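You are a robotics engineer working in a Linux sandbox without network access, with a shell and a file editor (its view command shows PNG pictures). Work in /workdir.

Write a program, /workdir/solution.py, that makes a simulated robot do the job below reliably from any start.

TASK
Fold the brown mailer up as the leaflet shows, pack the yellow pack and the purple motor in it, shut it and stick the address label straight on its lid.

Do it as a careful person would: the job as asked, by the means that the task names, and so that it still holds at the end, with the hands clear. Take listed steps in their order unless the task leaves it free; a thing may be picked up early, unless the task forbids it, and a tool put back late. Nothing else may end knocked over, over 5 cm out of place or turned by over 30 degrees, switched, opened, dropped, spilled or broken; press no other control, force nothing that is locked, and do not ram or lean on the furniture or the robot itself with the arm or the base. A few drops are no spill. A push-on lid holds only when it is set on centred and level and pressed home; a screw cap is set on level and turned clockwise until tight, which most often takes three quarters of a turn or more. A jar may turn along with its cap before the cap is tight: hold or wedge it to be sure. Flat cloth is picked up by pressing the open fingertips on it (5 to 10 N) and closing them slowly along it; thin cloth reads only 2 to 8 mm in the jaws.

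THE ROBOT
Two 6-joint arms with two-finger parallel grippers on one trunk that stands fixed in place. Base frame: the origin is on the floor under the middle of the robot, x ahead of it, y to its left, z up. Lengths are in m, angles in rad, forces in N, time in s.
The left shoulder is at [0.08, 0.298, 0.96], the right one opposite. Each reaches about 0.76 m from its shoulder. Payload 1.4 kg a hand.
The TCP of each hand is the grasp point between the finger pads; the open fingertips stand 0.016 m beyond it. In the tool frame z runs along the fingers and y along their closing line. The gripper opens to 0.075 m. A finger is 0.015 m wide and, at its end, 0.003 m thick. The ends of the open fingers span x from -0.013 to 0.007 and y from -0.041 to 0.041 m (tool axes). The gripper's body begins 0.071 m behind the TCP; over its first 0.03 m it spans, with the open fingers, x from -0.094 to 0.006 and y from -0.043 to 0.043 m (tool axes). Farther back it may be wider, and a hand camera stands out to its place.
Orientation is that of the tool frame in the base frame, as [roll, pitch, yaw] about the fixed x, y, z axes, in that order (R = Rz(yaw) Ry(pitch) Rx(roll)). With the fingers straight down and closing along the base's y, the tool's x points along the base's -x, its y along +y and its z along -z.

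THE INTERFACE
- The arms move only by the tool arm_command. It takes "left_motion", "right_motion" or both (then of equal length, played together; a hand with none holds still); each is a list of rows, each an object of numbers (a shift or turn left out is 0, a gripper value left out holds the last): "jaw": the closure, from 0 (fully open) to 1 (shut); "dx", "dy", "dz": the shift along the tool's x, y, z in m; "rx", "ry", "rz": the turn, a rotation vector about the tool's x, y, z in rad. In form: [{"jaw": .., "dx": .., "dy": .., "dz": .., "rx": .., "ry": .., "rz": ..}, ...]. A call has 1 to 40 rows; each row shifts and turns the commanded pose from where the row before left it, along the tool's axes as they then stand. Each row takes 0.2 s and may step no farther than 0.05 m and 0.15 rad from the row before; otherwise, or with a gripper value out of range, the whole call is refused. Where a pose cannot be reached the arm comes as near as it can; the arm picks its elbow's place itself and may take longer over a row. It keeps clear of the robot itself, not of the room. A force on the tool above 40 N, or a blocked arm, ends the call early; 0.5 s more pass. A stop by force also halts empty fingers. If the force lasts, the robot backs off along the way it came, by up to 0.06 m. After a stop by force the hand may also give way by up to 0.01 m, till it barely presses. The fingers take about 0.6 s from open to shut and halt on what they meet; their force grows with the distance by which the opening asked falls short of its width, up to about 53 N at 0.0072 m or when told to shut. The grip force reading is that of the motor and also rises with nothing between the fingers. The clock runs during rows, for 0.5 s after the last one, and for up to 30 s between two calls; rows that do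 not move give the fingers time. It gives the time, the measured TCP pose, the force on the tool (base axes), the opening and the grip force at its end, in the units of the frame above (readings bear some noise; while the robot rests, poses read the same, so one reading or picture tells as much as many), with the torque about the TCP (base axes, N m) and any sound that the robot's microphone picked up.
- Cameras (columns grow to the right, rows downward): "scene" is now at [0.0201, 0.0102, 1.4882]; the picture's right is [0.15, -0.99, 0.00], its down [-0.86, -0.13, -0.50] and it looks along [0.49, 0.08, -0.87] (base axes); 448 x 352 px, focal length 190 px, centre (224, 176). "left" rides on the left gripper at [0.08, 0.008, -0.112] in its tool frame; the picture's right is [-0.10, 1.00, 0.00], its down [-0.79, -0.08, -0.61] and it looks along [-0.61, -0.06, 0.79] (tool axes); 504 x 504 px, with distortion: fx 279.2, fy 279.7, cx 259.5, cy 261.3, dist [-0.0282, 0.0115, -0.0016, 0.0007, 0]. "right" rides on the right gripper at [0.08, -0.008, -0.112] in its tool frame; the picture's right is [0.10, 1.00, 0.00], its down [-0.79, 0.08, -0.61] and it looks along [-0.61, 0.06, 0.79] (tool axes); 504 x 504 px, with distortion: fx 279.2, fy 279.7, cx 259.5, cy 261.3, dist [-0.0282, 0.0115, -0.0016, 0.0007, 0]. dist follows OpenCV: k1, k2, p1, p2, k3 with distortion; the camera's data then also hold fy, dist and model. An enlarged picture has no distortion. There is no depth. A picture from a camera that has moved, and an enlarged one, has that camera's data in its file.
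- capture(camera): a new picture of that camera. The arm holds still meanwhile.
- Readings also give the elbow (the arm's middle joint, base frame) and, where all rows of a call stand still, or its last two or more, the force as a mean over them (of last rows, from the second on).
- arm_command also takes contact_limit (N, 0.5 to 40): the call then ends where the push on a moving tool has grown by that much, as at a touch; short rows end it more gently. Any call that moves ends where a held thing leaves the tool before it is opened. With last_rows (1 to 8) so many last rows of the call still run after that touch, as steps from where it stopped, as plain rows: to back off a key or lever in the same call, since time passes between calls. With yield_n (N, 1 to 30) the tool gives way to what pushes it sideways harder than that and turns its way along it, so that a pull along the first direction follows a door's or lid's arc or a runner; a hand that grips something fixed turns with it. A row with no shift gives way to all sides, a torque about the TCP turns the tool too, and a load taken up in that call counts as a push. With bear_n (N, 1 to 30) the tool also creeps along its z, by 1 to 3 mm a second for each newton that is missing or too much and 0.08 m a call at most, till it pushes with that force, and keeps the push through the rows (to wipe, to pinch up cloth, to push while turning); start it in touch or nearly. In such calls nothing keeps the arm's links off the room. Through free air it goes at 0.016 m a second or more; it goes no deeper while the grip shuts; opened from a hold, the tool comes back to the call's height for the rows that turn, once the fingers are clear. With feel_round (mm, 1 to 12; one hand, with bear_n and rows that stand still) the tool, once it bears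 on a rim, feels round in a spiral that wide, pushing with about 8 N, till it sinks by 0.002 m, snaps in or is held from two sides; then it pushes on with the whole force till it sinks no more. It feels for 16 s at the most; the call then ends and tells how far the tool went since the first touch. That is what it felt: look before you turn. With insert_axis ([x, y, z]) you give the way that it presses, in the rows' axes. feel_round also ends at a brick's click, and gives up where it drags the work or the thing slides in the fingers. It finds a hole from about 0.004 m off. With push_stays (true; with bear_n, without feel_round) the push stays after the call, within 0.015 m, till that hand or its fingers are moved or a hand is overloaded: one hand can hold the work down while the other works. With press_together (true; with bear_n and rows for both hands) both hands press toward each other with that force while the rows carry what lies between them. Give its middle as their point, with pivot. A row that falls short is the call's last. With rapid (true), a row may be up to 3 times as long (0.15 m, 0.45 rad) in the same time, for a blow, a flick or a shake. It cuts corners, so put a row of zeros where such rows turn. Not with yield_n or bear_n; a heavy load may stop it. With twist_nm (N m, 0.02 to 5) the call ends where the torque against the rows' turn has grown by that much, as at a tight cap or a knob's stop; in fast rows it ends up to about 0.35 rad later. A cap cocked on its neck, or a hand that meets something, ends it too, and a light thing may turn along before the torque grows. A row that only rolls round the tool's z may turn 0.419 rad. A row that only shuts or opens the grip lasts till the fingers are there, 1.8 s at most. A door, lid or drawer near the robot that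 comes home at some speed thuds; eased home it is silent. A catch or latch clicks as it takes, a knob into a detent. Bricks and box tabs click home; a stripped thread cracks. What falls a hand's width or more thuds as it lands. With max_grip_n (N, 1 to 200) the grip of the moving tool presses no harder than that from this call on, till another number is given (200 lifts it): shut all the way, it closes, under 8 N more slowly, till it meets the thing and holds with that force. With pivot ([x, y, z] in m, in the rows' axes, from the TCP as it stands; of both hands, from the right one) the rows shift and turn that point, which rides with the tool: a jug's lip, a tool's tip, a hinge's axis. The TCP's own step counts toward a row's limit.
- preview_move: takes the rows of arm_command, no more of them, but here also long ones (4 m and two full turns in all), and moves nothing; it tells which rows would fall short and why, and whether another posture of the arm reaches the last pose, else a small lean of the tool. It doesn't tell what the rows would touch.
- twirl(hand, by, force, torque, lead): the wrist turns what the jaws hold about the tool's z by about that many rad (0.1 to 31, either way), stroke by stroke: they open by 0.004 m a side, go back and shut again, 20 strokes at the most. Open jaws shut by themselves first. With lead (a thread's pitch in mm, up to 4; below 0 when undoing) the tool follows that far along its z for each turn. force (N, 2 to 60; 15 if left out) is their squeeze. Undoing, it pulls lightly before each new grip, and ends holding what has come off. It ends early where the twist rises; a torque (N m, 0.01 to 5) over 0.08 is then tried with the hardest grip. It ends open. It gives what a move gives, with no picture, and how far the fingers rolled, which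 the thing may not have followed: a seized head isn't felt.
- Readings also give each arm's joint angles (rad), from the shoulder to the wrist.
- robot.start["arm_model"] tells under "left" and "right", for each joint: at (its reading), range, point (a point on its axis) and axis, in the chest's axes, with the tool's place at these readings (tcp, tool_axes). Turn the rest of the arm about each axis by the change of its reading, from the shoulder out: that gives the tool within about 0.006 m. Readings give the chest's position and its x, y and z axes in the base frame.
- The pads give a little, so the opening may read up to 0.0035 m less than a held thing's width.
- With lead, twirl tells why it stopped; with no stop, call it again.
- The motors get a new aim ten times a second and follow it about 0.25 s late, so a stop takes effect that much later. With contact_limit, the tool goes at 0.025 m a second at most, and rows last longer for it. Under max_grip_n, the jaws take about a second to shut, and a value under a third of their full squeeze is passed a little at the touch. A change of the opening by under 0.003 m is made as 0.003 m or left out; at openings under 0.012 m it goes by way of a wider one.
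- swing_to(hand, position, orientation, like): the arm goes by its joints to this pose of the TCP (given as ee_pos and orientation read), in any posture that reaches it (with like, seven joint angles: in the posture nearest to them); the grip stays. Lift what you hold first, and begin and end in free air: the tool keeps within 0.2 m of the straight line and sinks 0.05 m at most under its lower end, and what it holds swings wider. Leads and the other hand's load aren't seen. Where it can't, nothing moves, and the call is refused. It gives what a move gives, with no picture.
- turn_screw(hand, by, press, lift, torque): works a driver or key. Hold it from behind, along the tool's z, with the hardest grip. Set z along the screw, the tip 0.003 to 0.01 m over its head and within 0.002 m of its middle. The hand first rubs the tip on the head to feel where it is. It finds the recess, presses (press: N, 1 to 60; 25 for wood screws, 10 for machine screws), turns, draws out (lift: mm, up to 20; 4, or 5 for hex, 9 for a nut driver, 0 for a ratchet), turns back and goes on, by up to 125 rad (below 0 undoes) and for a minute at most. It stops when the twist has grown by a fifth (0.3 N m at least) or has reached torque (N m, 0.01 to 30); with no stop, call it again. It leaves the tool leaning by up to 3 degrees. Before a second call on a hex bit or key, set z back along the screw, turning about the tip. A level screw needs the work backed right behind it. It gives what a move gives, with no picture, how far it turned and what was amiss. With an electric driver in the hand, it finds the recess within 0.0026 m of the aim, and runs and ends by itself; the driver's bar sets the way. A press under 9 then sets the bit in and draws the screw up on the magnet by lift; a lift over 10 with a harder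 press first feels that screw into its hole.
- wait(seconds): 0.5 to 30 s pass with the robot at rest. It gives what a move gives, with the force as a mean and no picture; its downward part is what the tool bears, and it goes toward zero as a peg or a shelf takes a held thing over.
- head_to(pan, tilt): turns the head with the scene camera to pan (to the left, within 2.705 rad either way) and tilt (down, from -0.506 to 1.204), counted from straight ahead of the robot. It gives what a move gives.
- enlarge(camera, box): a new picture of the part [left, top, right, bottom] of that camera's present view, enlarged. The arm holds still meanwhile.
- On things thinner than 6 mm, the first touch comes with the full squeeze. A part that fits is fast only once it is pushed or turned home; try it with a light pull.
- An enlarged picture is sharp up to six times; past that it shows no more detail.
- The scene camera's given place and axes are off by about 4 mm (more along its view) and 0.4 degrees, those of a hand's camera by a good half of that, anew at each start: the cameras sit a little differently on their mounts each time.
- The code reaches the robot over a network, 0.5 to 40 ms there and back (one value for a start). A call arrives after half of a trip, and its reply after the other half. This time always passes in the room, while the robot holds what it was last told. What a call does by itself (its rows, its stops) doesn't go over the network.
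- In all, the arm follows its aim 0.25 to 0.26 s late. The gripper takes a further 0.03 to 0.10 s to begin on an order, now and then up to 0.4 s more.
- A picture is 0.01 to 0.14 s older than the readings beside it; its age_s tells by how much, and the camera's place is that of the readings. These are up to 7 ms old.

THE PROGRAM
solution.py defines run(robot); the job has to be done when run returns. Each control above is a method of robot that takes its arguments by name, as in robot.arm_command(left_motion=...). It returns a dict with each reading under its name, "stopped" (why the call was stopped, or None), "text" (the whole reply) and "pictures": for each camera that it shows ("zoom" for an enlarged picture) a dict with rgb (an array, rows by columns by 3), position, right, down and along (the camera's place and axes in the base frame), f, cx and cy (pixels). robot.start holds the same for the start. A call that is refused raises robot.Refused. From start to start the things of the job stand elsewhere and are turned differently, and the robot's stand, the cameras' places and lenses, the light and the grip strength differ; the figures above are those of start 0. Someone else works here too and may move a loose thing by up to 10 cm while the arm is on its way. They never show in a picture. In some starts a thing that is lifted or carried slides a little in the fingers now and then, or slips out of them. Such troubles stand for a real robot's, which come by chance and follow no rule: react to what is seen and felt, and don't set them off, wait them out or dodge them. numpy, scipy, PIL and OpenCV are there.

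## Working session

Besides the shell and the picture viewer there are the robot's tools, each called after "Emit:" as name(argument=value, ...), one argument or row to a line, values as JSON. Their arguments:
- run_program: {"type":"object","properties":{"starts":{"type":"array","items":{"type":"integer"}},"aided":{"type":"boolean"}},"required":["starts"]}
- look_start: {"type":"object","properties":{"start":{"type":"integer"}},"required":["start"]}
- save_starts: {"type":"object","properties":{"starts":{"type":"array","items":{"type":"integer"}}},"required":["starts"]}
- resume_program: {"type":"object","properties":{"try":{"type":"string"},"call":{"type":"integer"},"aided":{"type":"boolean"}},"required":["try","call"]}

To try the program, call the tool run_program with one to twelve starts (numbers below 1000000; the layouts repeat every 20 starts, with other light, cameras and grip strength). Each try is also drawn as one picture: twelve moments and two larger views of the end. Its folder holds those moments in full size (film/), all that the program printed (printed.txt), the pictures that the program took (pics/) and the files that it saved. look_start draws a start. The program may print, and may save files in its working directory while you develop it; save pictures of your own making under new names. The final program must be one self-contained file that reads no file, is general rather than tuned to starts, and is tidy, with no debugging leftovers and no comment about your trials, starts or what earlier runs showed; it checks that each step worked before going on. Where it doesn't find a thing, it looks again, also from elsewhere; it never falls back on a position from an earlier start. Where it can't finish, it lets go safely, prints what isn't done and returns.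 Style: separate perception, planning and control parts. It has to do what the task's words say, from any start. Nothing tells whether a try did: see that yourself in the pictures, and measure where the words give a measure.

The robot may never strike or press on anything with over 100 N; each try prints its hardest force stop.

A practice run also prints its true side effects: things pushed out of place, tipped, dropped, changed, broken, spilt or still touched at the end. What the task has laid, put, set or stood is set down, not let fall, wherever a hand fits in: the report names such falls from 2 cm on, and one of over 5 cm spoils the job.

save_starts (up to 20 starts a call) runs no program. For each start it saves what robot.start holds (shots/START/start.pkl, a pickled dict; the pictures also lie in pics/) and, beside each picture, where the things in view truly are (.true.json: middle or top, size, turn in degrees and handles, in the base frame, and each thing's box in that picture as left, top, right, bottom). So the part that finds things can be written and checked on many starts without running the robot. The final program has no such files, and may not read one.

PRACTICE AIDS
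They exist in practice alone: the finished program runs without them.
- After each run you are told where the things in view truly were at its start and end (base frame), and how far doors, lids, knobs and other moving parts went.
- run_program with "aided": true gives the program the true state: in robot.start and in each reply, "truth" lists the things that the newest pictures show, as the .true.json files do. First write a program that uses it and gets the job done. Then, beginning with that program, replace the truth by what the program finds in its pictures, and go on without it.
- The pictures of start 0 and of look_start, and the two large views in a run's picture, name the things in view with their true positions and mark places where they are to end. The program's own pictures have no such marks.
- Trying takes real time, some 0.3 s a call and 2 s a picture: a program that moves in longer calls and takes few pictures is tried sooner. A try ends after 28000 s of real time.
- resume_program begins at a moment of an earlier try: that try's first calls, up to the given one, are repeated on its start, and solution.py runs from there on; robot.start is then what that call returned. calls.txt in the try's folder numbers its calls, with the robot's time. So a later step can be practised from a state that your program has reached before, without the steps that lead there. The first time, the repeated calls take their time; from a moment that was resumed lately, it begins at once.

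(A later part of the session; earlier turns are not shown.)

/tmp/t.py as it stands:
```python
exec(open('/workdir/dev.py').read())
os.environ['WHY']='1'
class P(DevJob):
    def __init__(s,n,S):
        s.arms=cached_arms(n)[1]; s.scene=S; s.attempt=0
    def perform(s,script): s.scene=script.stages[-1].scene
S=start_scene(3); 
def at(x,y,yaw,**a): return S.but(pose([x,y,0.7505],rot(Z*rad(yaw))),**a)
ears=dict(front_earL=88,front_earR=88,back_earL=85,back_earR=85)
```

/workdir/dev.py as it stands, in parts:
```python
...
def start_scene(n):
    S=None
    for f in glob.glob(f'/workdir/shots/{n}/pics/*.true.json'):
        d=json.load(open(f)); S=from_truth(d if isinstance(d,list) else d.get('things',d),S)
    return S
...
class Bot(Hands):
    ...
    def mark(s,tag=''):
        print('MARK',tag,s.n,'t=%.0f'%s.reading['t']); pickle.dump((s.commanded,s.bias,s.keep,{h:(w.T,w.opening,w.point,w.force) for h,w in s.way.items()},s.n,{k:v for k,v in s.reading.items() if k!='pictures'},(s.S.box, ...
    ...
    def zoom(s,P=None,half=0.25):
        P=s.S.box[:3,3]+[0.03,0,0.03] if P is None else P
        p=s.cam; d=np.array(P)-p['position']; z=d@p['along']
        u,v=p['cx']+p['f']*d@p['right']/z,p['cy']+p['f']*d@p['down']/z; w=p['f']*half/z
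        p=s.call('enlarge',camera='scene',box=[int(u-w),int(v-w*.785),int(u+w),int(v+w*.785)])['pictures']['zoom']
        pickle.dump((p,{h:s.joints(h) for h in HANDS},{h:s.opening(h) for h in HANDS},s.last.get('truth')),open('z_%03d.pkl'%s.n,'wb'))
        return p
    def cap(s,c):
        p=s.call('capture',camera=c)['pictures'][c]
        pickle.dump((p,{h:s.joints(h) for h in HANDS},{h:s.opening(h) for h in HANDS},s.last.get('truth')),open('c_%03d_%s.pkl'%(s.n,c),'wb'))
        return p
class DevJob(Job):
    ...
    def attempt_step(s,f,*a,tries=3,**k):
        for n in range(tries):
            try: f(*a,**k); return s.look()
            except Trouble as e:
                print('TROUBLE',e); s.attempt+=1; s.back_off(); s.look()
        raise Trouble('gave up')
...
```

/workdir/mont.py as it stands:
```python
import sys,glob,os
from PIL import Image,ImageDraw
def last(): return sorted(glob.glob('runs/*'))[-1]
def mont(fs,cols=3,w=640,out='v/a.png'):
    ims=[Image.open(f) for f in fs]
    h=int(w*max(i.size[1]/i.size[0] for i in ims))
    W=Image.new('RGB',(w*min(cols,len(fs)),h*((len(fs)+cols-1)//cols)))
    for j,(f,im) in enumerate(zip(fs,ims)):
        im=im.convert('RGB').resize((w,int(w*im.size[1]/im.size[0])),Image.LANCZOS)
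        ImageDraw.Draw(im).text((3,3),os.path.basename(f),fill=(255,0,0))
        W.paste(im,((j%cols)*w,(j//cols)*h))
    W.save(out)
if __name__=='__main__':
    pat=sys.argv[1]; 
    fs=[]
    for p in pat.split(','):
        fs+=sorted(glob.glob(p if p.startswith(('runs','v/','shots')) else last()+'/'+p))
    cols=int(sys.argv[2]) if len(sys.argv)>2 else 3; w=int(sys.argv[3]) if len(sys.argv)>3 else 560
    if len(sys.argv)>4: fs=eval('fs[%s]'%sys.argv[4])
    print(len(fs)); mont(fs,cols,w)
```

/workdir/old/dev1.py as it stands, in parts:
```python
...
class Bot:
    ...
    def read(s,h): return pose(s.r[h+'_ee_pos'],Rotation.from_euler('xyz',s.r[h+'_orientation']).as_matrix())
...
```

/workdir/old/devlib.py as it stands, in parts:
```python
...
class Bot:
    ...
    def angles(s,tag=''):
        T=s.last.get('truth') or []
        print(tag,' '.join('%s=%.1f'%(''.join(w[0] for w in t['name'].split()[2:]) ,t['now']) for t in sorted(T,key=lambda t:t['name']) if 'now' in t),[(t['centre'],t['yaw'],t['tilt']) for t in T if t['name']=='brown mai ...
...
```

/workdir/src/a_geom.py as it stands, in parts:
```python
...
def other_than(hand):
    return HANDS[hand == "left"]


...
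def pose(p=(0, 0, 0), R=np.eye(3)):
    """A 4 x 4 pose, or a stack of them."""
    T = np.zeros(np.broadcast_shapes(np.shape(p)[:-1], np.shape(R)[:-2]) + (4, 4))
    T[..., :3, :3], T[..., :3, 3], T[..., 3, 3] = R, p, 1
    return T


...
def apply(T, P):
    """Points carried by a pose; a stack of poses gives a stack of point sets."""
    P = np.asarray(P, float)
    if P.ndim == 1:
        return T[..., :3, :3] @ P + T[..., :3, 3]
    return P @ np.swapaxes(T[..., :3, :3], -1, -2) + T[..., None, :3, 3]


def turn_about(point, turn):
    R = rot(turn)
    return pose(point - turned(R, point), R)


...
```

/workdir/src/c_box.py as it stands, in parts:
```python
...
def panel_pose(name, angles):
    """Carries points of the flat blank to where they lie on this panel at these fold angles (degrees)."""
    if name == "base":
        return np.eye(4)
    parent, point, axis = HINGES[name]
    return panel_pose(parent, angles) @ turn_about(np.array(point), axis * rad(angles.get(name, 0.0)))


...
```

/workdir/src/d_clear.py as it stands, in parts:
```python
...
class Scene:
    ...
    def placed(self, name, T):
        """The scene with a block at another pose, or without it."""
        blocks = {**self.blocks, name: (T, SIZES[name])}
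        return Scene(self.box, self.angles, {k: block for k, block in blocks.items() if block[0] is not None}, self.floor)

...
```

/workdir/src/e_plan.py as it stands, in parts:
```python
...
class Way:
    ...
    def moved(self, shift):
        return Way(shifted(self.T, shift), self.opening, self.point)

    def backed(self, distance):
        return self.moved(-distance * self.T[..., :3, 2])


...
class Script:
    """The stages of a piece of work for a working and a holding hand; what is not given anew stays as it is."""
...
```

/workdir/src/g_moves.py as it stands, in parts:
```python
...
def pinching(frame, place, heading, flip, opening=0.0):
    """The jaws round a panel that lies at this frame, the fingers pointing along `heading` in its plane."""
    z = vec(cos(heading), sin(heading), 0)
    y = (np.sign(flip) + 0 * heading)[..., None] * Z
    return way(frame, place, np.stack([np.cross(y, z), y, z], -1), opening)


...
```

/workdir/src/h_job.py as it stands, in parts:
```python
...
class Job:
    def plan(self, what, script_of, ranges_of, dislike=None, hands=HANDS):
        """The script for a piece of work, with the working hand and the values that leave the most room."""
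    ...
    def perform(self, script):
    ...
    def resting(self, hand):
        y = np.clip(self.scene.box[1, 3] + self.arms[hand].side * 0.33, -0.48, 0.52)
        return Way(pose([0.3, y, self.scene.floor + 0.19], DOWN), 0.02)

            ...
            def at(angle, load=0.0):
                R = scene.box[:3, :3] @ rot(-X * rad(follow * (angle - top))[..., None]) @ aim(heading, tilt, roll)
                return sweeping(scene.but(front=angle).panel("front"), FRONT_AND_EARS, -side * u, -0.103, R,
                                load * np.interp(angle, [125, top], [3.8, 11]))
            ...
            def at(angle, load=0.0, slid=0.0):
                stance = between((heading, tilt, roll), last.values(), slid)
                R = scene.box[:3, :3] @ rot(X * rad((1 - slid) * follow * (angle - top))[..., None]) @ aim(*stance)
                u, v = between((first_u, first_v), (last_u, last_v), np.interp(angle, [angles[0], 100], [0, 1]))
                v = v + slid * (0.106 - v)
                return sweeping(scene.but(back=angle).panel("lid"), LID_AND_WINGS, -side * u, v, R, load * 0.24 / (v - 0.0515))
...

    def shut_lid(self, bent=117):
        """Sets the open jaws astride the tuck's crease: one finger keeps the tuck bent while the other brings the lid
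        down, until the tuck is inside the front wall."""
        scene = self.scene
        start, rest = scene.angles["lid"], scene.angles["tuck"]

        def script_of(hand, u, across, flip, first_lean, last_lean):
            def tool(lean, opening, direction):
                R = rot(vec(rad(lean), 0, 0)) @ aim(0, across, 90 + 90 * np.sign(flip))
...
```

Emit:
resume_program(
  try="066_start3",
  call=266,
  aided=true,
)

```text
start 3: the program ran to its end; ended at 708 s after 25 calls; force stops 0; side effects: motor mailer lid is still touched; motor mailer flap is still touched; picture: runs/067_start3/film.png
truly, at the start (base frame, m): brown mailer middle [0.415, -0.01, 0.75], turned -90.0 degrees; yellow pack middle [0.58, 0.354, 0.762], turned -41.0 degrees; brown mailer inside top [0.419, -0.01, 0.752], turned -90.0 degrees; purple motor middle [0.569, 0.187, 0.767], turned 68.0 degrees; address label middle [0.418, -0.325, 0.824], turned -90.0 degrees; brown mailer left inner wall middle [0.415, 0.177, 0.75], turned to -0.0 degrees (shut 90.0, open 0.0); brown mailer left wall top middle [0.415, 0.142, 0.75], turned to -0.0 degrees (shut 90.0, open 0.0); brown mailer right front ear middle [0.332, -0.113, 0.75], turned to -0.0 degrees (shut 90.0, open 0.0); brown mailer left front ear middle [0.332, 0.093, 0.75], turned to -0.0 degrees (shut 90.0, open 0.0); brown mailer left outer wall middle [0.415, 0.106, 0.75], turned to -0.0 degrees (shut 90.0, open 0.0); brown mailer right wall top middle [0.415, -0.162, 0.75], turned to -0.0 degrees (shut 90.0, open 0.0); brown mailer right outer wall middle [0.415, -0.126, 0.75], turned to 0.0 degrees (shut 90.0, open 0.0); brown mailer right inner wall middle [0.415, -0.197, 0.75], turned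 to -0.0 degrees (shut 90.0, open 0.0); brown mailer front wall middle [0.331, -0.01, 0.75], turned to 0.0 degrees (shut 90.0, open 0.0); brown mailer left back ear middle [0.498, 0.093, 0.75], turned to 0.0 degrees (shut 90.0, open 0.0); brown mailer right back ear middle [0.498, -0.113, 0.75], turned to 0.0 degrees (shut 90.0, open 0.0)
truly, at the end (base frame, m): brown mailer middle [0.234, 0.481, 0.804], turned 1.0 degrees; yellow pack middle [0.288, 0.506, 0.784], turned 95.0 degrees; purple motor middle [0.244, 0.504, 0.817], turned 18.0 degrees; address label middle [0.418, -0.325, 0.824], turned -90.0 degrees; brown mailer tuck flap middle [0.316, 0.518, 0.938], turned to 90.3 degrees (shut 90.0, open 0.0); brown mailer lid middle [0.289, 0.545, 0.895], turned to 6.6 degrees (shut 90.0, open 0.0); brown mailer left lid wing middle [0.232, 0.52, 0.931], turned to 100.1 degrees (shut 90.0, open 0.0); brown mailer right lid wing middle [0.348, 0.522, 0.86], turned to 101.3 degrees (shut 90.0, open 0.0); brown mailer back wall middle [0.247, 0.537, 0.825], turned to 89.3 degrees (shut 90.0, open 0.0); brown mailer right wall top middle [0.337, 0.492, 0.817], turned to 82.6 degrees (shut 90.0, open 0.0); brown mailer left inner wall middle [0.182, 0.489, 0.912], turned to 61.9 degrees (shut 90.0, open 0.0); brown mailer front wall middle [0.256, 0.434, 0.837], turned to 89.2 degrees (shut 90.0, open 0.0); brown mailer left back ear middle [0.179, 0.513, 0.869], turned to 88.3 degrees (shut 90.0, open 0.0); brown mailer left front ear middle [0.185, 0.455, 0.876], turned to 88.4 degrees (shut 90.0, open 0.0); brown mailer right inner wall middle [0.318, 0.487, 0.792], turned to 97.5 degrees (shut 90.0, open 0.0); brown mailer right back ear middle [0.316, 0.516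, 0.785], turned to 89.5 degrees (shut 90.0, open 0.0)
truly, parts that move: brown mailer left inner wall turns from 90 (shut) to 0 (open) degrees: -0 at the start, -0 to 110.8 on the way, 61.9 at the end; brown mailer left wall top turns from 90 (shut) to 0 (open) degrees: -0 at the start, -0.3 to 97.3 on the way, 49.9 at the end; brown mailer right front ear turns from 90 (shut) to 0 (open) degrees: -0 at the start, -14.2 to 167.7 on the way, 89.5 at the end; brown mailer left front ear turns from 90 (shut) to 0 (open) degrees: -0 at the start, -14.2 to 163.7 on the way, 88.4 at the end; brown mailer left outer wall turns from 90 (shut) to 0 (open) degrees: -0 at the start, -0 to 90.4 on the way, 42.8 at the end; brown mailer right wall top turns from 90 (shut) to 0 (open) degrees: -0 at the start, -0 to 95.9 on the way, 82.6 at the end; brown mailer right outer wall turns from 90 (shut) to 0 (open) degrees: 0 at the start, 0 to 90.4 on the way, 89.6 at the end; brown mailer right inner wall turns from 90 (shut) to 0 (open) degrees: -0 at the start, -0 to 112 on the way, 97.5 at the end
ip=0.328 first_lean=-0.773 last_lean=4.55 room 17 cost 5 12.2s
1 o61/20 back=89 front=89 lid=1 tuck=52 wingL=100 wingR=102 | 413 1 -89.0 t0 l err[-1, -1, -3] F[2, 3, 1] r err[1, -1, 1] F[0, -1, 0]
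2 o62/20 back=91 front=89 lid=10 tuck=97 wingL=100 wingR=102 | 413 1 -89.0 t0 l err[-2, -3, -7] F[1, 0, 3] r err[1, -1, 1] F[0, 0, 0]
3 o43/20 back=91 front=89 lid=16 tuck=115 wingL=100 wingR=102 | 413 1 -89.0 t0 l err[-2, 0, 5] F[0, -1, 7] r err[1, -1, 1] F[0, 0, 0]
4 o43/20 back=91 front=89 lid=29 tuck=115 wingL=100 wingR=102 | 413 1 -89.0 t0 l err[-3, -1, 5] F[-1, -1, 7] r err[1, -1, 1] F[0, -1, 0]
5 o46/20 back=89 front=89 lid=44 tuck=115 wingL=100 wingR=102 | 418 1 -88.0 t0 l err[-2, 4, 2] F[0, -4, 2] r err[1, -1, 1] F[0, 0, -1]
6 o44/20 back=90 front=89 lid=54 tuck=115 wingL=100 wingR=102 | 421 1 -88.0 t0 l err[-2, 5, 0] F[0, -2, 2] r err[1, -1, 1] F[-1, -1, 0]
7 o47/20 back=90 front=89 lid=58 tuck=114 wingL=100 wingR=102 | 424 0 -88.0 t0 l err[-1, 8, 5] F[-2, -4, 4] r err[1, -1, 1] F[-1, 1, 0]
8 o68/20 back=91 front=89 lid=52 tuck=84 wingL=100 wingR=102 | 423 0 -87.0 t0 l err[2, 9, 12] F[-1, 2, 4] r err[1, -1, 1] F[-1, 0, 0]
9 o69/20 back=90 front=89 lid=44 tuck=83 wingL=100 wingR=102 | 422 0 -87.0 t0 l err[4, 24, 28] F[-4, -1, 8] r err[1, -1, 1] F[0, -1, -1]
10 o69/20 back=90 front=89 lid=32 tuck=90 wingL=100 wingR=102 | 420 -2 -86.0 t0 l err[9, 45, 42] F[-5, 0, 10] r err[1, -1, 1] F[0, -1, -1]
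11 o69/20 back=91 front=89 lid=32 tuck=95 wingL=100 wingR=102 | 420 -2 -86.0 t0 l err[10, 46, 37] F[-1, 2, 16] r err[1, -1, 1] F[-1, -1, -1]
12 o68/20 back=91 front=89 lid=30 tuck=98 wingL=100 wingR=102 | 416 -4 -85.0 t0 l err[11, 46, 37] F[-4, 0, 6] r err[1, -1, 1] F[0, 0, 0]
13 o69/20 back=91 front=89 lid=24 tuck=67 wingL=100 wingR=102 | 377 -2 -87.0 t0 l err[0, 4, -4] F[0, 0, -1] r err[1, -1, 1] F[-1, 0, -1]
look t=678 back=89 beL=88 beR=90 front=89 feL=88 feR=90 innerL=62 innerR=98 lid=7 outerL=43 outerR=38 topL=50 topR=83 tuck=90 wingL=100 wingR=101 | 243 293 0.0 t31
MARK  283 t=678
no free route for the right hand
[{'name': 'address label', 'centre': [0.418, -0.325, 0.824], 'size': [0.06, 0.08, 0.0], 'yaw': -90.0, 'tilt': 0, 'foot_top_z': [0.823, 0.825]}, {'name': 'label feeder', 'centre': [0.461, -0.325, 0.786], 'size': [0.12, 0.118, 0.075], 'yaw': -90.0, 'tilt': 0, 'foot_top_z': [0.749, 0.824]}]
look t=708 back=89 beL=88 beR=90 front=89 feL=88 feR=90 innerL=62 innerR=98 lid=7 outerL=43 outerR=33 topL=50 topR=83 tuck=90 wingL=100 wingR=101 | 234 481 1.0 t32
```

Emit:
resume_program(
  try="062_start3",
  call=123,
  aided=true,
)

```text
start 3: the program ran to its end; ended at 517 s after 86 calls; force stops 0; side effects: none; picture: runs/068_start3/film.png
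truly, at the start (base frame, m): brown mailer middle [0.415, -0.01, 0.75], turned -90.0 degrees; yellow pack middle [0.58, 0.354, 0.762], turned -41.0 degrees; brown mailer inside top [0.419, -0.01, 0.752], turned -90.0 degrees; purple motor middle [0.569, 0.187, 0.767], turned 68.0 degrees; address label middle [0.418, -0.325, 0.824], turned -90.0 degrees; brown mailer left inner wall middle [0.415, 0.177, 0.75], turned to -0.0 degrees (shut 90.0, open 0.0); brown mailer left wall top middle [0.415, 0.142, 0.75], turned to -0.0 degrees (shut 90.0, open 0.0); brown mailer right front ear middle [0.332, -0.113, 0.75], turned to -0.0 degrees (shut 90.0, open 0.0); brown mailer left front ear middle [0.332, 0.093, 0.75], turned to -0.0 degrees (shut 90.0, open 0.0); brown mailer left outer wall middle [0.415, 0.106, 0.75], turned to -0.0 degrees (shut 90.0, open 0.0); brown mailer right wall top middle [0.415, -0.162, 0.75], turned to -0.0 degrees (shut 90.0, open 0.0); brown mailer right outer wall middle [0.415, -0.126, 0.75], turned to 0.0 degrees (shut 90.0, open 0.0); brown mailer right inner wall middle [0.415, -0.197, 0.75], turned to -0.0 degrees (shut 90.0, open 0.0); brown mailer front wall middle [0.331, -0.01, 0.75], turned to 0.0 degrees (shut 90.0, open 0.0); brown mailer left back ear middle [0.498, 0.093, 0.75], turned to 0.0 degrees (shut 90.0, open 0.0); brown mailer right back ear middle [0.498, -0.113, 0.75], turned to 0.0 degrees (shut 90.0, open 0.0)
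truly, at the end (base frame, m): brown mailer middle [0.418, 0.001, 0.75], turned -88.0 degrees; yellow pack middle [0.58, 0.354, 0.762], turned -41.0 degrees; brown mailer inside top [0.422, 0.001, 0.752], turned -88.0 degrees; purple motor middle [0.569, 0.187, 0.767], turned 68.0 degrees; address label middle [0.418, -0.325, 0.824], turned -90.0 degrees; label feeder middle [0.461, -0.325, 0.786], turned -90.0 degrees; brown mailer left lid wing middle [0.467, 0.099, 0.865], turned to 0.2 degrees (shut 90.0, open 0.0); brown mailer left wall top middle [0.415, 0.081, 0.816], turned to 90.1 degrees (shut 90.0, open 0.0); brown mailer right lid wing middle [0.474, -0.093, 0.865], turned to -0.5 degrees (shut 90.0, open 0.0); brown mailer right wall top middle [0.42, -0.079, 0.815], turned to 90.4 degrees (shut 90.0, open 0.0); brown mailer left front ear middle [0.386, 0.08, 0.782], turned to 89.4 degrees (shut 90.0, open 0.0); brown mailer right front ear middle [0.392, -0.08, 0.782], turned to 89.4 degrees (shut 90.0, open 0.0); brown mailer left outer wall middle [0.415, 0.085, 0.783], turned to 89.6 degrees (shut 90.0, open 0.0); brown mailer right outer wall middle [0.421, -0.082, 0.783], turned to 89.6 degrees (shut 90.0, open 0.0); brown mailer left inner wall middle [0.415, 0.077, 0.784], turned to 89.3 degrees (shut 90.0, open 0.0); brown mailer right inner wall middle [0.42, -0.075, 0.784], turned to 89.0 degrees (shut 90.0, open 0.0)
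truly, parts that move: brown mailer left inner wall turns from 90 (shut) to 0 (open) degrees: -0 at the start, -0 to 111.1 on the way, 89.3 at the end; brown mailer left wall top turns from 90 (shut) to 0 (open) degrees: -0 at the start, -0.3 to 98 on the way, 90.1 at the end; brown mailer right front ear turns from 90 (shut) to 0 (open) degrees: -0 at the start, -14.2 to 167.7 on the way, 89.4 at the end; brown mailer left front ear turns from 90 (shut) to 0 (open) degrees: -0 at the start, -14.2 to 163.7 on the way, 89.4 at the end; brown mailer left outer wall turns from 90 (shut) to 0 (open) degrees: -0 at the start, -0 to 90.4 on the way, 89.6 at the end; brown mailer right wall top turns from 90 (shut) to 0 (open) degrees: -0 at the start, -0 to 98.2 on the way, 90.4 at the end; brown mailer right outer wall turns from 90 (shut) to 0 (open) degrees: 0 at the start, 0 to 90.3 on the way, 89.6 at the end; brown mailer right inner wall turns from 90 (shut) to 0 (open) degrees: -0 at the start, -0 to 110.4 on the way, 89 at the end
R=90 topR=79 | 415 93 -88.0 t0 l err[0, -2, 2] F[-1, 0, 15] r err[3, -3, -2] F[-5, 1, 1]
TEXT arm_command ['heard: click']
SOUND arm_command ['heard: click']
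stroke o3/18 back=89 front=89 innerR=100 outerR=90 topR=80 | 414 92 -88.0 t0 l err[0, -2, 2] F[0, 1, 16] r err[4, -4, -3] F[-8, -2, 6]
eased o3/18 back=89 front=89 innerR=100 outerR=90 topR=80 | 414 92 -88.0 t0 l err[0, -2, 2] F[-1, 0, 13] r err[4, -5, -3] F[-2, 0, 4]
23 o3/30 back=89 front=89 innerR=97 outerR=90 topR=82 | 414 92 -88.0 t0 l err[0, -2, 2] F[0, 0, 14] r err[-1, 4, 5] F[1, 0, 1]
24 o3/30 back=89 front=89 innerR=97 outerR=90 topR=82 | 414 92 -88.0 t0 l err[0, -2, 2] F[0, 1, 15] r err[1, -1, -2] F[-1, 1, -2]
25 o3/30 back=89 front=89 innerR=97 outerR=90 topR=82 | 414 92 -88.0 t0 l err[-1, -3, 2] F[-1, -2, 2] r err[1, 0, -1] F[0, 0, 0]
26 o3/30 back=89 front=90 innerR=97 outerR=90 topR=82 | 415 92 -88.0 t0 l err[-1, -2, 2] F[-2, -1, 2] r err[1, 0, -1] F[-1, 1, 1]
27 o30/30 back=89 front=90 innerR=97 outerR=90 topR=82 | 415 92 -88.0 t0 l err[-2, -2, -1] F[0, 0, 0] r err[1, 0, -1] F[0, 0, 0]
28 o30/30 back=89 front=90 innerR=97 outerR=90 topR=82 | 415 92 -88.0 t0 l err[-2, -3, -5] F[0, 0, 0] r err[1, 0, -1] F[0, 1, 0]
look t=476 back=89 beL=89 beR=90 front=89 feL=89 feR=90 innerL=89 innerR=97 outerL=90 outerR=90 topL=90 topR=82 | 415 92 -88.0 t0
plan seat the side wall right v=0 tilt=7.79 flip=-0.435 room 18 cost 1 1.7s
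1 o20/0 back=89 front=90 innerR=97 outerR=90 topR=82 | 415 92 -88.0 t0 l err[0, -1, 0] F[0, 0, 0] r err[1, -1, 3] F[-2, 2, 0]
2 o20/0 back=89 front=90 innerR=89 outerR=90 topR=90 | 415 92 -88.0 t0 l err[0, -1, 0] F[0, 0, 0] r err[0, -4, -2] F[-1, 0, 15]
4 o20/0 back=89 front=90 innerR=89 outerR=90 topR=90 | 415 92 -88.0 t0 l err[0, -1, 0] F[0, 0, 0] r err[1, -1, -5] F[-1, 1, 0]
look t=491 back=89 beL=89 beR=89 front=89 feL=89 feR=89 innerL=89 innerR=89 outerL=90 outerR=90 topL=90 topR=90 | 415 92 -88.0 t0
plan move the mailer right u=0.028 skew=0.0361 flip=-0.448 room 19 cost 1 11.6s
1 o20/30 back=89 | 415 92 -88.0 t0 l err[0, -1, 0] F[0, 0, 0] r err[0, -1, 2] F[0, 1, 0]
2 o20/3 back=89 | 415 92 -88.0 t0 l err[0, -1, 0] F[0, 0, 1] r err[0, -1, 2] F[-1, 1, 0]
7 o20/3 back=89 | 418 1 -88.0 t0 l err[0, -1, 0] F[0, 0, -1] r err[0, -1, 2] F[0, 0, 2]
9 o20/30 back=89 | 418 1 -88.0 t0 l err[0, -1, 0] F[-1, 0, 0] r err[2, -3, -4] F[0, 1, -1]
look t=517 back=89 beL=89 beR=89 front=90 feL=89 feR=89 innerL=89 innerR=89 outerL=90 outerR=90 topL=90 topR=90 | 418 1 -88.0 t0
MARK  209 t=517
```

```bash
cd /workdir
ls runs/067_start3/pics; python3 mont.py 'runs/067_start3/pics/*.png' 3 560
```

```text
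308_zoom.json
308_zoom.png
326_zoom.json
326_zoom.png
327_zoom.json
327_zoom.png
329_right.json
329_right.png
331_right.json
331_right.png
335_zoom.json
335_zoom.png
6
```

View /workdir/v/a.png

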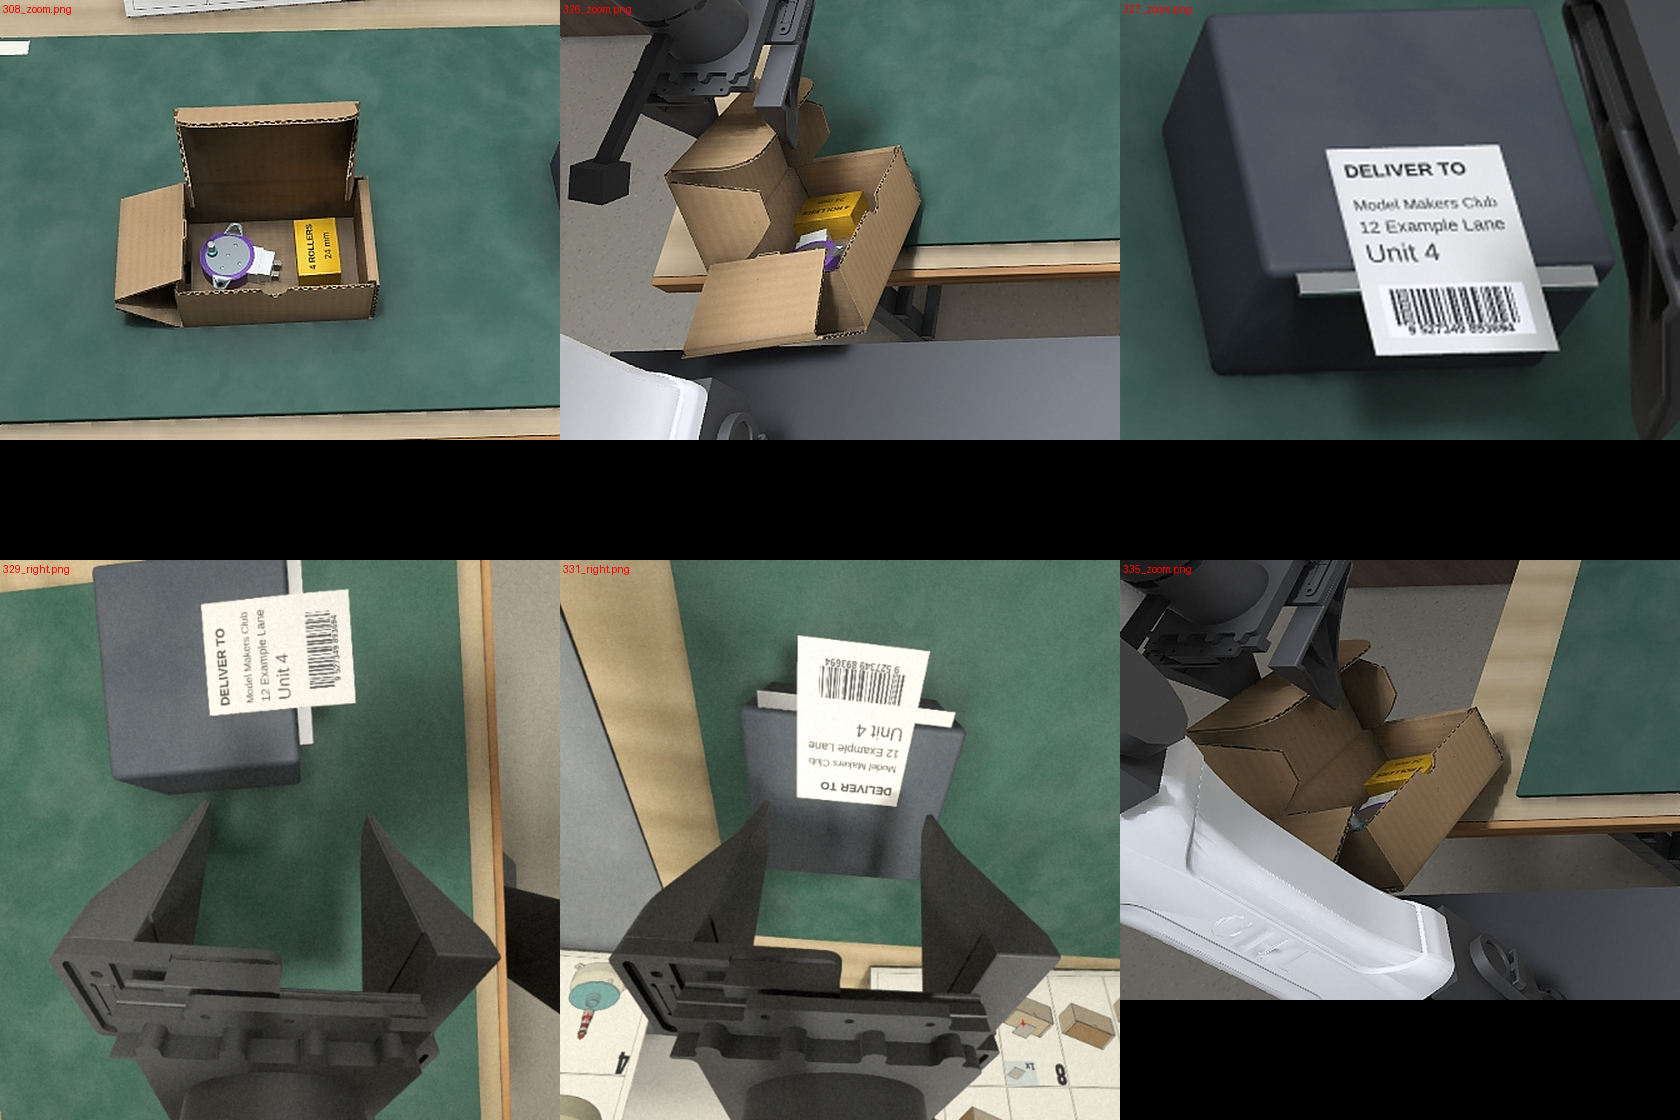

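```bash
cd /workdir && python3 - <<'E'
p='src/h_job.py'; s=open(p).read()
a=s.index("    def shut_lid")
s=s[:a]+'''    def shut_lid(self, bent=116):
        """Sets the open jaws astride the tuck's crease: one finger keeps the tuck bent while the other brings the lid
        down, until the tuck is inside the front wall."""
        scene = self.scene
        start, rest = scene.angles["lid"], scene.angles["tuck"]

        def script_of(hand, u, across, flip, first_lean):
            def tool(lean, opening, direction):
                R = rot(vec(rad(first_lean + lean), 0, 0)) @ aim(0, across, 90 + 90 * np.sign(flip))
                return R, opening, pad(R, opening, direction) + vec(TIP_HALF_WIDTH * np.clip(-7 * R[..., 2, 0], -1, 1), 0, 0)

            def astride(lid, tuck, load=1.0, lever=0.038):
                turn, then = 0.8 * np.clip(lid - 22, 0, 35), scene.but(lid=lid, tuck=tuck)
                under, tip = panel_pose("lid", then.angles), apply(panel_pose("tuck", then.angles), vec(0, 0.216 + lever, -CARD / 2))
                reach = (apply(inv(under), tip)[2] + CARD / 2) / cos(lid - np.mean(first_lean) - turn)
                force = load * vec(0, min(4.8 * sin(lid), 2.4), -max(4.8 * cos(lid), 3.4))
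                return way(scene.box, tip + vec(u, 0, 0), *tool(turn, reach if tuck > 95 else 0.055, Y), force), None, then

            def pressing(lid, turn, opening, force):
                then = scene.but(lid=lid, tuck=100)
                under = panel_pose("lid", then.angles)
                return way(scene.box, apply(under, vec(u, 0.18, -CARD / 2)), *tool(turn, opening, -Y), -force * Z), None, then

            s = Script(hand, scene, ["tuck", "lid", "wingL", "wingR", "front"])
            s.add(astride(start, rest - 10, 0, 0.043)[0].moved(0.03 * Z), self.resting(other_than(hand)))
            s.add(*astride(start, rest, 0, 0.043), step=0.01)
            s.add(*astride(start + 6, 92, 0.8, 0.04), step=0.01)
            for lid in (22, 34, 45, 56, 66):
                s.add(*astride(lid, bent), step=0.008)
            s.add(*pressing(74, 20, 0.044, 5), step=0.004)
            s.add(*pressing(82, 14, 0.05, 5), step=0.004)
            s.add(*pressing(90, 8, 0.056, 6), step=0.004)
            s.add(*pressing(90, 8, 0.056, 12), pause=5)
            s.via(pressing(90, 8, 0.056, 0)[0], pause=0)
            s.via(pressing(90, 0, FULL_OPENING, 0)[0].moved(0.1 * Z), None, scene.but(lid=90, tuck=90))
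            return s

        self.perform(self.plan("shut the lid", script_of, lambda hand: dict(
            u=(-0.025, 0.025), across=(-35, 35), flip=(-1, 1), first_lean=(-8, 5)),
            lambda u, across, first_lean, **_: 0.1 * abs(u) + 2e-4 * abs(across) + 2e-4 * abs(first_lean + 4)))

    # ---- the label -------------------------------------------------------------------
    def take_label(self):
        """Takes the label by the end that stands out of the feeder and peels it off."""
        scene, label = self.scene, self.label
        goal = scene.box @ pose([0.01, 0.001, 0.0665])

        def script_of(hand, u, slant, skew, flip, last_slant):
            def holding(frame, slant, lift, opening=0.0):
                place = vec(u, -0.031, 0)
                return pinching(frame @ pose(lift * Z) @ turn_about(place, vec(-rad(slant), 0, 0)), place, 90 + skew, flip, opening)
            s, grip = Script(hand, scene, ["feeder", "lid"]), holding(label, slant, 0, 0.03)
            s.add(grip.backed(0.04), self.resting(other_than(hand)))
            s.add(grip, step=0.01, pause=0)
            s.via(holding(label, slant, 0.004), pause=0.5)
            s.add(holding(label, slant, 0.02).moved(0.003 * label[:3, 1]), step=0.004)
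            s.add(holding(label, slant, 0.045).moved(0.012 * label[:3, 1]), step=0.005)
            s.add(holding(label, slant, 0.1).moved(0.03 * label[:3, 1]), step=0.008)
            s.add(holding(goal, last_slant, 0.09), step=0.02)
            for lift in (0.05, 0.035, 0.02, 0.01, 0.004):
                s.add(holding(goal, last_slant, lift), step=0.006)
            return s

        self.perform(self.plan("take the label", script_of, lambda hand: dict(
            u=(-0.015, 0.015), slant=(15, 55), skew=(-60, 60), flip=(-1, 1), last_slant=(20, 50)),
            lambda u, slant, skew, last_slant, **_: 0.1 * abs(u) + 2e-4 * (slant + last_slant) + 1e-4 * abs(skew)))
'''
open(p,'w').write(s)
E
cat > /tmp/l.py <<'E'
exec(open('/tmp/t.py').read()); del os.environ['WHY']
shut=dict(front=90,back=90,lid=90,tuck=90,**{k+t:90 for t in 'LR' for k in ('front_ear','back_ear','outer','top','inner','wing')})
for n in range(20):
    S=start_scene(n); F=S.blocks['feeder'][0][:3,3]
    print(n,F.round(3),end=' ')
    if n not in (0,1,2,3,4,5,9,12,16): print(); continue
    j=P(n,at(F[0]-0.02,F[1]+0.3,-88,**shut).placed('pack',None).placed('motor',None)); j.label=pose([F[0]-0.031,F[1],0.824],rot(-Z*np.pi/2))
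    try: j.take_label()
    except Trouble as e: pass
E
python3 /tmp/l.py; grep -h -A12 '"address label"' shots/{0,1,2,5,10}/pics/000_scene.true.json | tr -d ' \n' | cut -c1-1500
```

```text
0 [ 0.441 -0.261  0.787] plan take the label right u=-0.00295 slant=38.1 skew=-20.7 flip=-0.275 last_slant=31.7 room 14 cost 17 13.2s
1 [ 0.499 -0.375  0.787] plan take the label right u=0.000586 slant=17.5 skew=17.5 flip=0.469 last_slant=30.2 room 15 cost 12 12.6s
2 [ 0.447 -0.242  0.787] plan take the label right u=-0.00348 slant=30.6 skew=-20.3 flip=-0.482 last_slant=31.2 room 14 cost 15 11.9s
3 [ 0.449 -0.325  0.787] plan take the label right u=0.00172 slant=35.8 skew=25.1 flip=0.87 last_slant=40.1 room 14 cost 20 12.5s
4 [ 0.389 -0.122  0.787] plan take the label right u=-4.77e-06 slant=36.6 skew=-3.12 flip=-0.75 last_slant=31.6 room 16 cost 14 16.9s
5 [ 0.492 -0.305  0.787] plan take the label right u=-0.000529 slant=46.4 skew=7.21 flip=0.938 last_slant=20 room 15 cost 15 12.5s
6 [ 0.498 -0.306  0.787] 
7 [ 0.5   -0.245  0.787] 
8 [ 0.451 -0.287  0.787] 
9 [ 0.399 -0.181  0.787] plan take the label right u=-4.3e-06 slant=33.9 skew=-11.2 flip=-0.514 last_slant=30.4 room 16 cost 14 13.1s
10 [ 0.443 -0.273  0.787] 
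11 [ 0.487 -0.301  0.787] 
12 [ 0.386 -0.286  0.787] plan take the label right u=-0.0134 slant=55 skew=-24.9 flip=-0.592 last_slant=39.7 room 12 cost 24 14.6s
13 [ 0.449 -0.175  0.787] 
14 [ 0.499 -0.33   0.787] 
15 [ 0.396 -0.217  0.787] 
16 [ 0.494 -0.146  0.787] plan take the label right u=-6.79e-06 slant=18.5 skew=-4.09 flip=-0.883 last_slant=20 room 17 cost 8 11.1s
17 [ 0.499 -0.375  0.787] 
18 [ 0.492 -0.376  0.787] 
19 [ 0.445 -0.394  0.787] 
{"time_s":0.0,"things":[{"name":"brownmailer","centre":[0.392,0.072,0.75],"size":[0.166,0.103,0.003],"yaw":-72.0,"tilt":0,"foot_top_z":[0.749,0.752],"box":[203,173,245,198]},{"name":"yellowpack","centre":[0.349,0.377,0.762],"size":[0.056,0.04,0.026],"yaw":-173.0,"tilt":0,"foot_top_z":[0.749,0.775],"box":[145,175,159,190]},{"name":"brownmailerinside","top":[0.395,0.073,0.752],"size":[0.122,0.076],"yaw":-72.0},{"name":"purplemotor","centre":[0.447,0.414,0.767],"size":[0.072,0.066,0.036],"yaw":127.0,"tilt":0,"foot_top_z":[0.749,0.785],"box":[144,156,160,168]},{"name":"addresslabel","centre":[0.41,-0.261,0.824],"size":[0.06,0.08,0.0],"yaw":-90.0,"tilt":0,"foot_top_z":[0.823,0.825],"box":[299,173,316,193]},{"name":"brownmailerleftinnerwall","centre":[0.334,0.25,0.75],"handles":[[0.327,0.273,0.75]],"moves":"turns","axis":[0.95,0.31,0.0],"pivot":[0.344,0.22,0.75],"now":-0.0,"shut_open":[90.0,0.0],"box":[172,180,188,202]},{"name":"brownmailerleftwalltop","centre":[0.345,0.217,0.75],"moves":"turns","axis":[0.95,0.31,0.0],"pivot":[0.346,0.213,0.75],"now":-0.0,"shut_open":[90.0,0.0],"box":[187,180,190,200]},{"name":"brownmailerrightfrontear","centre":[0.345,-0.051,0.75],"handles":[[0.354,-0.066,0.75]],"moves":"turns","axis":[-0.95,-0.31,0.0],"pivot":[0.336,-0.03,0.75],"now":-0.0,"shut_open":[90.0,0.0],"box":[244,192,252,206]},{"name":"brownmailerfrontwall","centre":[0.312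,0.046,0.75],"moves":"turns","axis":[-0.31,0.95,0.0],"pivot":[0.343,0.056,0.75],"now":0.0,"shut_open":[90.0,0.0],"box
```

```bash
cd /workdir && cat > solution.py <<'E'
exec(open('/workdir/dev.py').read())
def run(robot):
    j=DevJob(robot,3)
    note=j.note; j.note=lambda *a: None
    for n in ('pack','motor'):
        if np.linalg.norm((inv(j.scene.box)@j.scene.blocks[n][0])[:2,3])>0.07:
            j.attempt_step(j.pack,n,tries=1)
    for t in 'LR':
        if j.scene.angles['wing'+t]<85: j.b.mark(); j.attempt_step(j.fold_wing,t,tries=1)
    if j.scene.angles['tuck']<40: j.attempt_step(j.fold_tuck,tries=1); j.b.mark()
    j.slow=True; j.watch='back front lid tuck wing*'; j.note=note
    if j.scene.angles['lid']<60: j.attempt_step(j.shut_lid,tries=1); j.b.mark()
    F=j.scene.blocks['feeder'][0][:3,3]; j.label=pose([F[0]-0.031,F[1],0.824],rot(-Z*np.pi/2))
    def snap(tag):
        j.b.zoom(apply(j.b.pose('right'),TIP)+0.03*X,0.1)
        if tag in (2,3,4,5,8,10,11): j.b.cap('right')
        note(tag,'lid'); print([(t['centre'],t['yaw'],t['tilt'],t['foot_top_z']) for t in j.b.last.get('truth',[]) if 'label' in t['name']])
    j.note=snap
    j.take_label(); j.b.mark()
E
python3 dry.py 3 runs/068_start3/mark_3_51*.pkl
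```

```text
/workdir/runs/068_start3/mark_3_516.60.pkl 516.6
plan move the pack left quarter=3.52 tilt=33.8 lean=2.52e-05 turn=0 about=-0.72 room 3 cost 16 5.2s
plan move the motor left quarter=3.57 tilt=-0.794 lean=2.64 turn=-14.6 about=-0.392 room 2 cost 30 4.8s
route left 5 1.4s
MARK  233 t=559
plan fold the wingL left hold_u=0.0542 hold_skew=20.1 hold_flip=-1 heading=13 tilt=52 roll=-139 last_heading=37.8 last_tilt=74 last_roll=-142 turn_at=105 v=0.15 room 18 cost 2 8.0s
MARK  243 t=576
plan fold the wingR right hold_u=0.028 hold_skew=-9.79 hold_flip=0.57 heading=178 tilt=44.7 roll=-177 last_heading=169 last_tilt=75 last_roll=71.9 turn_at=79.7 v=0.15 room 10 cost 7 8.6s
plan fold the tuck flap right u=0.04 slant=60 flip=-0.352 reach=0.025 room 0 cost 21 16.7s
MARK  263 t=618
plan shut the lid left u=-2.66e-05 across=29.7 flip=0.476 first_lean=2.58 room 18 cost 7 14.0s
MARK  280 t=640
plan take the label right u=0.000982 slant=53.4 skew=-22.5 flip=-0.316 last_slant=34.7 room 14 cost 21 18.1s
[]
[]
[]
[]
[]
[]
[]
[]
[]
[]
[]
MARK  311 t=660
dry ok t=660
```

Emit:
resume_program(
  try="068_start3",
  call=209,
  aided=true,
)

```text
start 3: the program crashed; ended at 734 s after 70 calls; force stops 0; side effects: post rollers broken; picture: runs/069_start3/film.png
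truly, at the start (base frame, m): brown mailer middle [0.415, -0.01, 0.75], turned -90.0 degrees; yellow pack middle [0.58, 0.354, 0.762], turned -41.0 degrees; brown mailer inside top [0.419, -0.01, 0.752], turned -90.0 degrees; purple motor middle [0.569, 0.187, 0.767], turned 68.0 degrees; address label middle [0.418, -0.325, 0.824], turned -90.0 degrees; brown mailer left inner wall middle [0.415, 0.177, 0.75], turned to -0.0 degrees (shut 90.0, open 0.0); brown mailer left wall top middle [0.415, 0.142, 0.75], turned to -0.0 degrees (shut 90.0, open 0.0); brown mailer right front ear middle [0.332, -0.113, 0.75], turned to -0.0 degrees (shut 90.0, open 0.0); brown mailer left front ear middle [0.332, 0.093, 0.75], turned to -0.0 degrees (shut 90.0, open 0.0); brown mailer left outer wall middle [0.415, 0.106, 0.75], turned to -0.0 degrees (shut 90.0, open 0.0); brown mailer right wall top middle [0.415, -0.162, 0.75], turned to -0.0 degrees (shut 90.0, open 0.0); brown mailer right outer wall middle [0.415, -0.126, 0.75], turned to 0.0 degrees (shut 90.0, open 0.0); brown mailer right inner wall middle [0.415, -0.197, 0.75], turned to -0.0 degrees (shut 90.0, open 0.0); brown mailer front wall middle [0.331, -0.01, 0.75], turned to 0.0 degrees (shut 90.0, open 0.0); brown mailer left back ear middle [0.498, 0.093, 0.75], turned to 0.0 degrees (shut 90.0, open 0.0); brown mailer right back ear middle [0.498, -0.113, 0.75], turned to 0.0 degrees (shut 90.0, open 0.0)
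truly, at the end (base frame, m): brown mailer middle [0.415, 0.001, 0.75], turned -86.0 degrees; yellow pack middle [0.427, -0.031, 0.765], turned 7.0 degrees; brown mailer inside top [0.419, 0.001, 0.752], turned -86.0 degrees; purple motor middle [0.418, 0.038, 0.77], turned -106.0 degrees; address label middle [0.418, -0.325, 0.824], turned -90.0 degrees; label feeder middle [0.461, -0.325, 0.786], turned -90.0 degrees; brown mailer left wall top middle [0.41, 0.081, 0.815], turned to 91.0 degrees (shut 90.0, open 0.0); brown mailer right wall top middle [0.421, -0.079, 0.816], turned to 90.3 degrees (shut 90.0, open 0.0); brown mailer left front ear middle [0.381, 0.079, 0.782], turned to 89.5 degrees (shut 90.0, open 0.0); brown mailer left lid wing middle [0.406, 0.068, 0.812], turned to 101.0 degrees (shut 90.0, open 0.0); brown mailer left outer wall middle [0.41, 0.084, 0.783], turned to 89.6 degrees (shut 90.0, open 0.0); brown mailer right lid wing middle [0.415, -0.067, 0.812], turned to 99.5 degrees (shut 90.0, open 0.0); brown mailer right outer wall middle [0.421, -0.082, 0.783], turned to 89.6 degrees (shut 90.0, open 0.0); brown mailer left inner wall middle [0.41, 0.077, 0.784], turned to 88.4 degrees (shut 90.0, open 0.0); brown mailer right inner wall middle [0.42, -0.075, 0.784], turned to 89.1 degrees (shut 90.0, open 0.0); brown mailer left back ear middle [0.438, 0.083, 0.781], turned to 89.5 degrees (shut 90.0, open 0.0)
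truly, parts that move: brown mailer left inner wall turns from 90 (shut) to 0 (open) degrees: -0 at the start, -0 to 111.1 on the way, 88.4 at the end; brown mailer left wall top turns from 90 (shut) to 0 (open) degrees: -0 at the start, -0.3 to 98 on the way, 91 at the end; brown mailer right front ear turns from 90 (shut) to 0 (open) degrees: -0 at the start, -0 to 93.4 on the way, 89.5 at the end; brown mailer left front ear turns from 90 (shut) to 0 (open) degrees: -0 at the start, -0 to 91.3 on the way, 89.5 at the end; brown mailer left outer wall turns from 90 (shut) to 0 (open) degrees: -0 at the start, -0 to 90.4 on the way, 89.6 at the end; brown mailer right wall top turns from 90 (shut) to 0 (open) degrees: -0 at the start, -0 to 98.2 on the way, 90.3 at the end; brown mailer right outer wall turns from 90 (shut) to 0 (open) degrees: 0 at the start, -0.3 to 90.3 on the way, 89.6 at the end; brown mailer right inner wall turns from 90 (shut) to 0 (open) degrees: -0 at the start, -0 to 110.8 on the way, 89.1 at the end
=90 front=90 lid=60 tuck=115 wingL=101 wingR=100 | 416 1 -86.0 t0 l err[-3, -1, -4] F[0, -2, 4] r err[-2, 3, -1] F[0, 0, -2]
7 o42/20 back=90 front=90 lid=67 tuck=115 wingL=101 wingR=100 | 417 1 -86.0 t0 l err[-2, 0, -1] F[0, -3, 7] r err[-2, 3, -1] F[-1, 0, -1]
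8 o43/20 back=90 front=90 lid=67 tuck=111 wingL=101 wingR=100 | 417 1 -86.0 t0 l err[-1, 5, 5] F[-2, -2, 8] r err[-2, 3, -1] F[0, -1, -1]
9 o49/20 back=91 front=90 lid=67 tuck=108 wingL=101 wingR=100 | 417 1 -86.0 t0 l err[2, 11, 11] F[-2, -1, 8] r err[-2, 3, -1] F[-1, 0, 1]
10 o55/20 back=91 front=90 lid=67 tuck=108 wingL=102 wingR=100 | 417 1 -86.0 t0 l err[6, 17, 17] F[-2, -1, 10] r err[-2, 3, -1] F[-1, -1, -1]
11 o55/20 back=91 front=90 lid=68 tuck=107 wingL=103 wingR=100 | 417 1 -86.0 t0 l err[6, 16, 16] F[0, -1, 16] r err[-2, 3, -1] F[-1, 0, 0]
12 o54/20 back=91 front=90 lid=68 tuck=107 wingL=104 wingR=100 | 417 1 -86.0 t0 l err[4, 17, 15] F[-2, -3, 5] r err[-2, 3, -1] F[-1, 0, 0]
13 o75/20 back=91 front=90 lid=67 tuck=105 wingL=101 wingR=100 | 415 1 -86.0 t0 l err[-1, -1, -9] F[-1, 0, -1] r err[-2, 3, -1] F[0, 0, 0]
look t=734 back=91 beL=90 beR=89 front=89 feL=90 feR=90 innerL=88 innerR=89 lid=67 outerL=90 outerR=90 topL=91 topR=90 tuck=105 wingL=101 wingR=100 | 415 1 -86.0 t0
MARK  279 t=734
NO PLAN take the label right u=-0.00305 slant=55 skew=-20.5 flip=-1 last_slant=47.8 -0.005
Traceback (most recent call last):
  File "solution.py", line 19, in run
    j.take_label(); j.b.mark()
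    ~~~~~~~~~~~~^^
  File "/workdir/src/h_job.py", line 579, in take_label
    self.perform(self.plan("take the label", script_of, lambda hand: dict(
                 ~~~~~~~~~^^^^^^^^^^^^^^^^^^^^^^^^^^^^^^^^^^^^^^^^^^^^^^^^
  File "<string>", line 85, in plan
  File "/workdir/src/h_job.py", line 15, in plan
    raise Trouble("no room to " + what)
<run_path>.Trouble: no room to take the label
```

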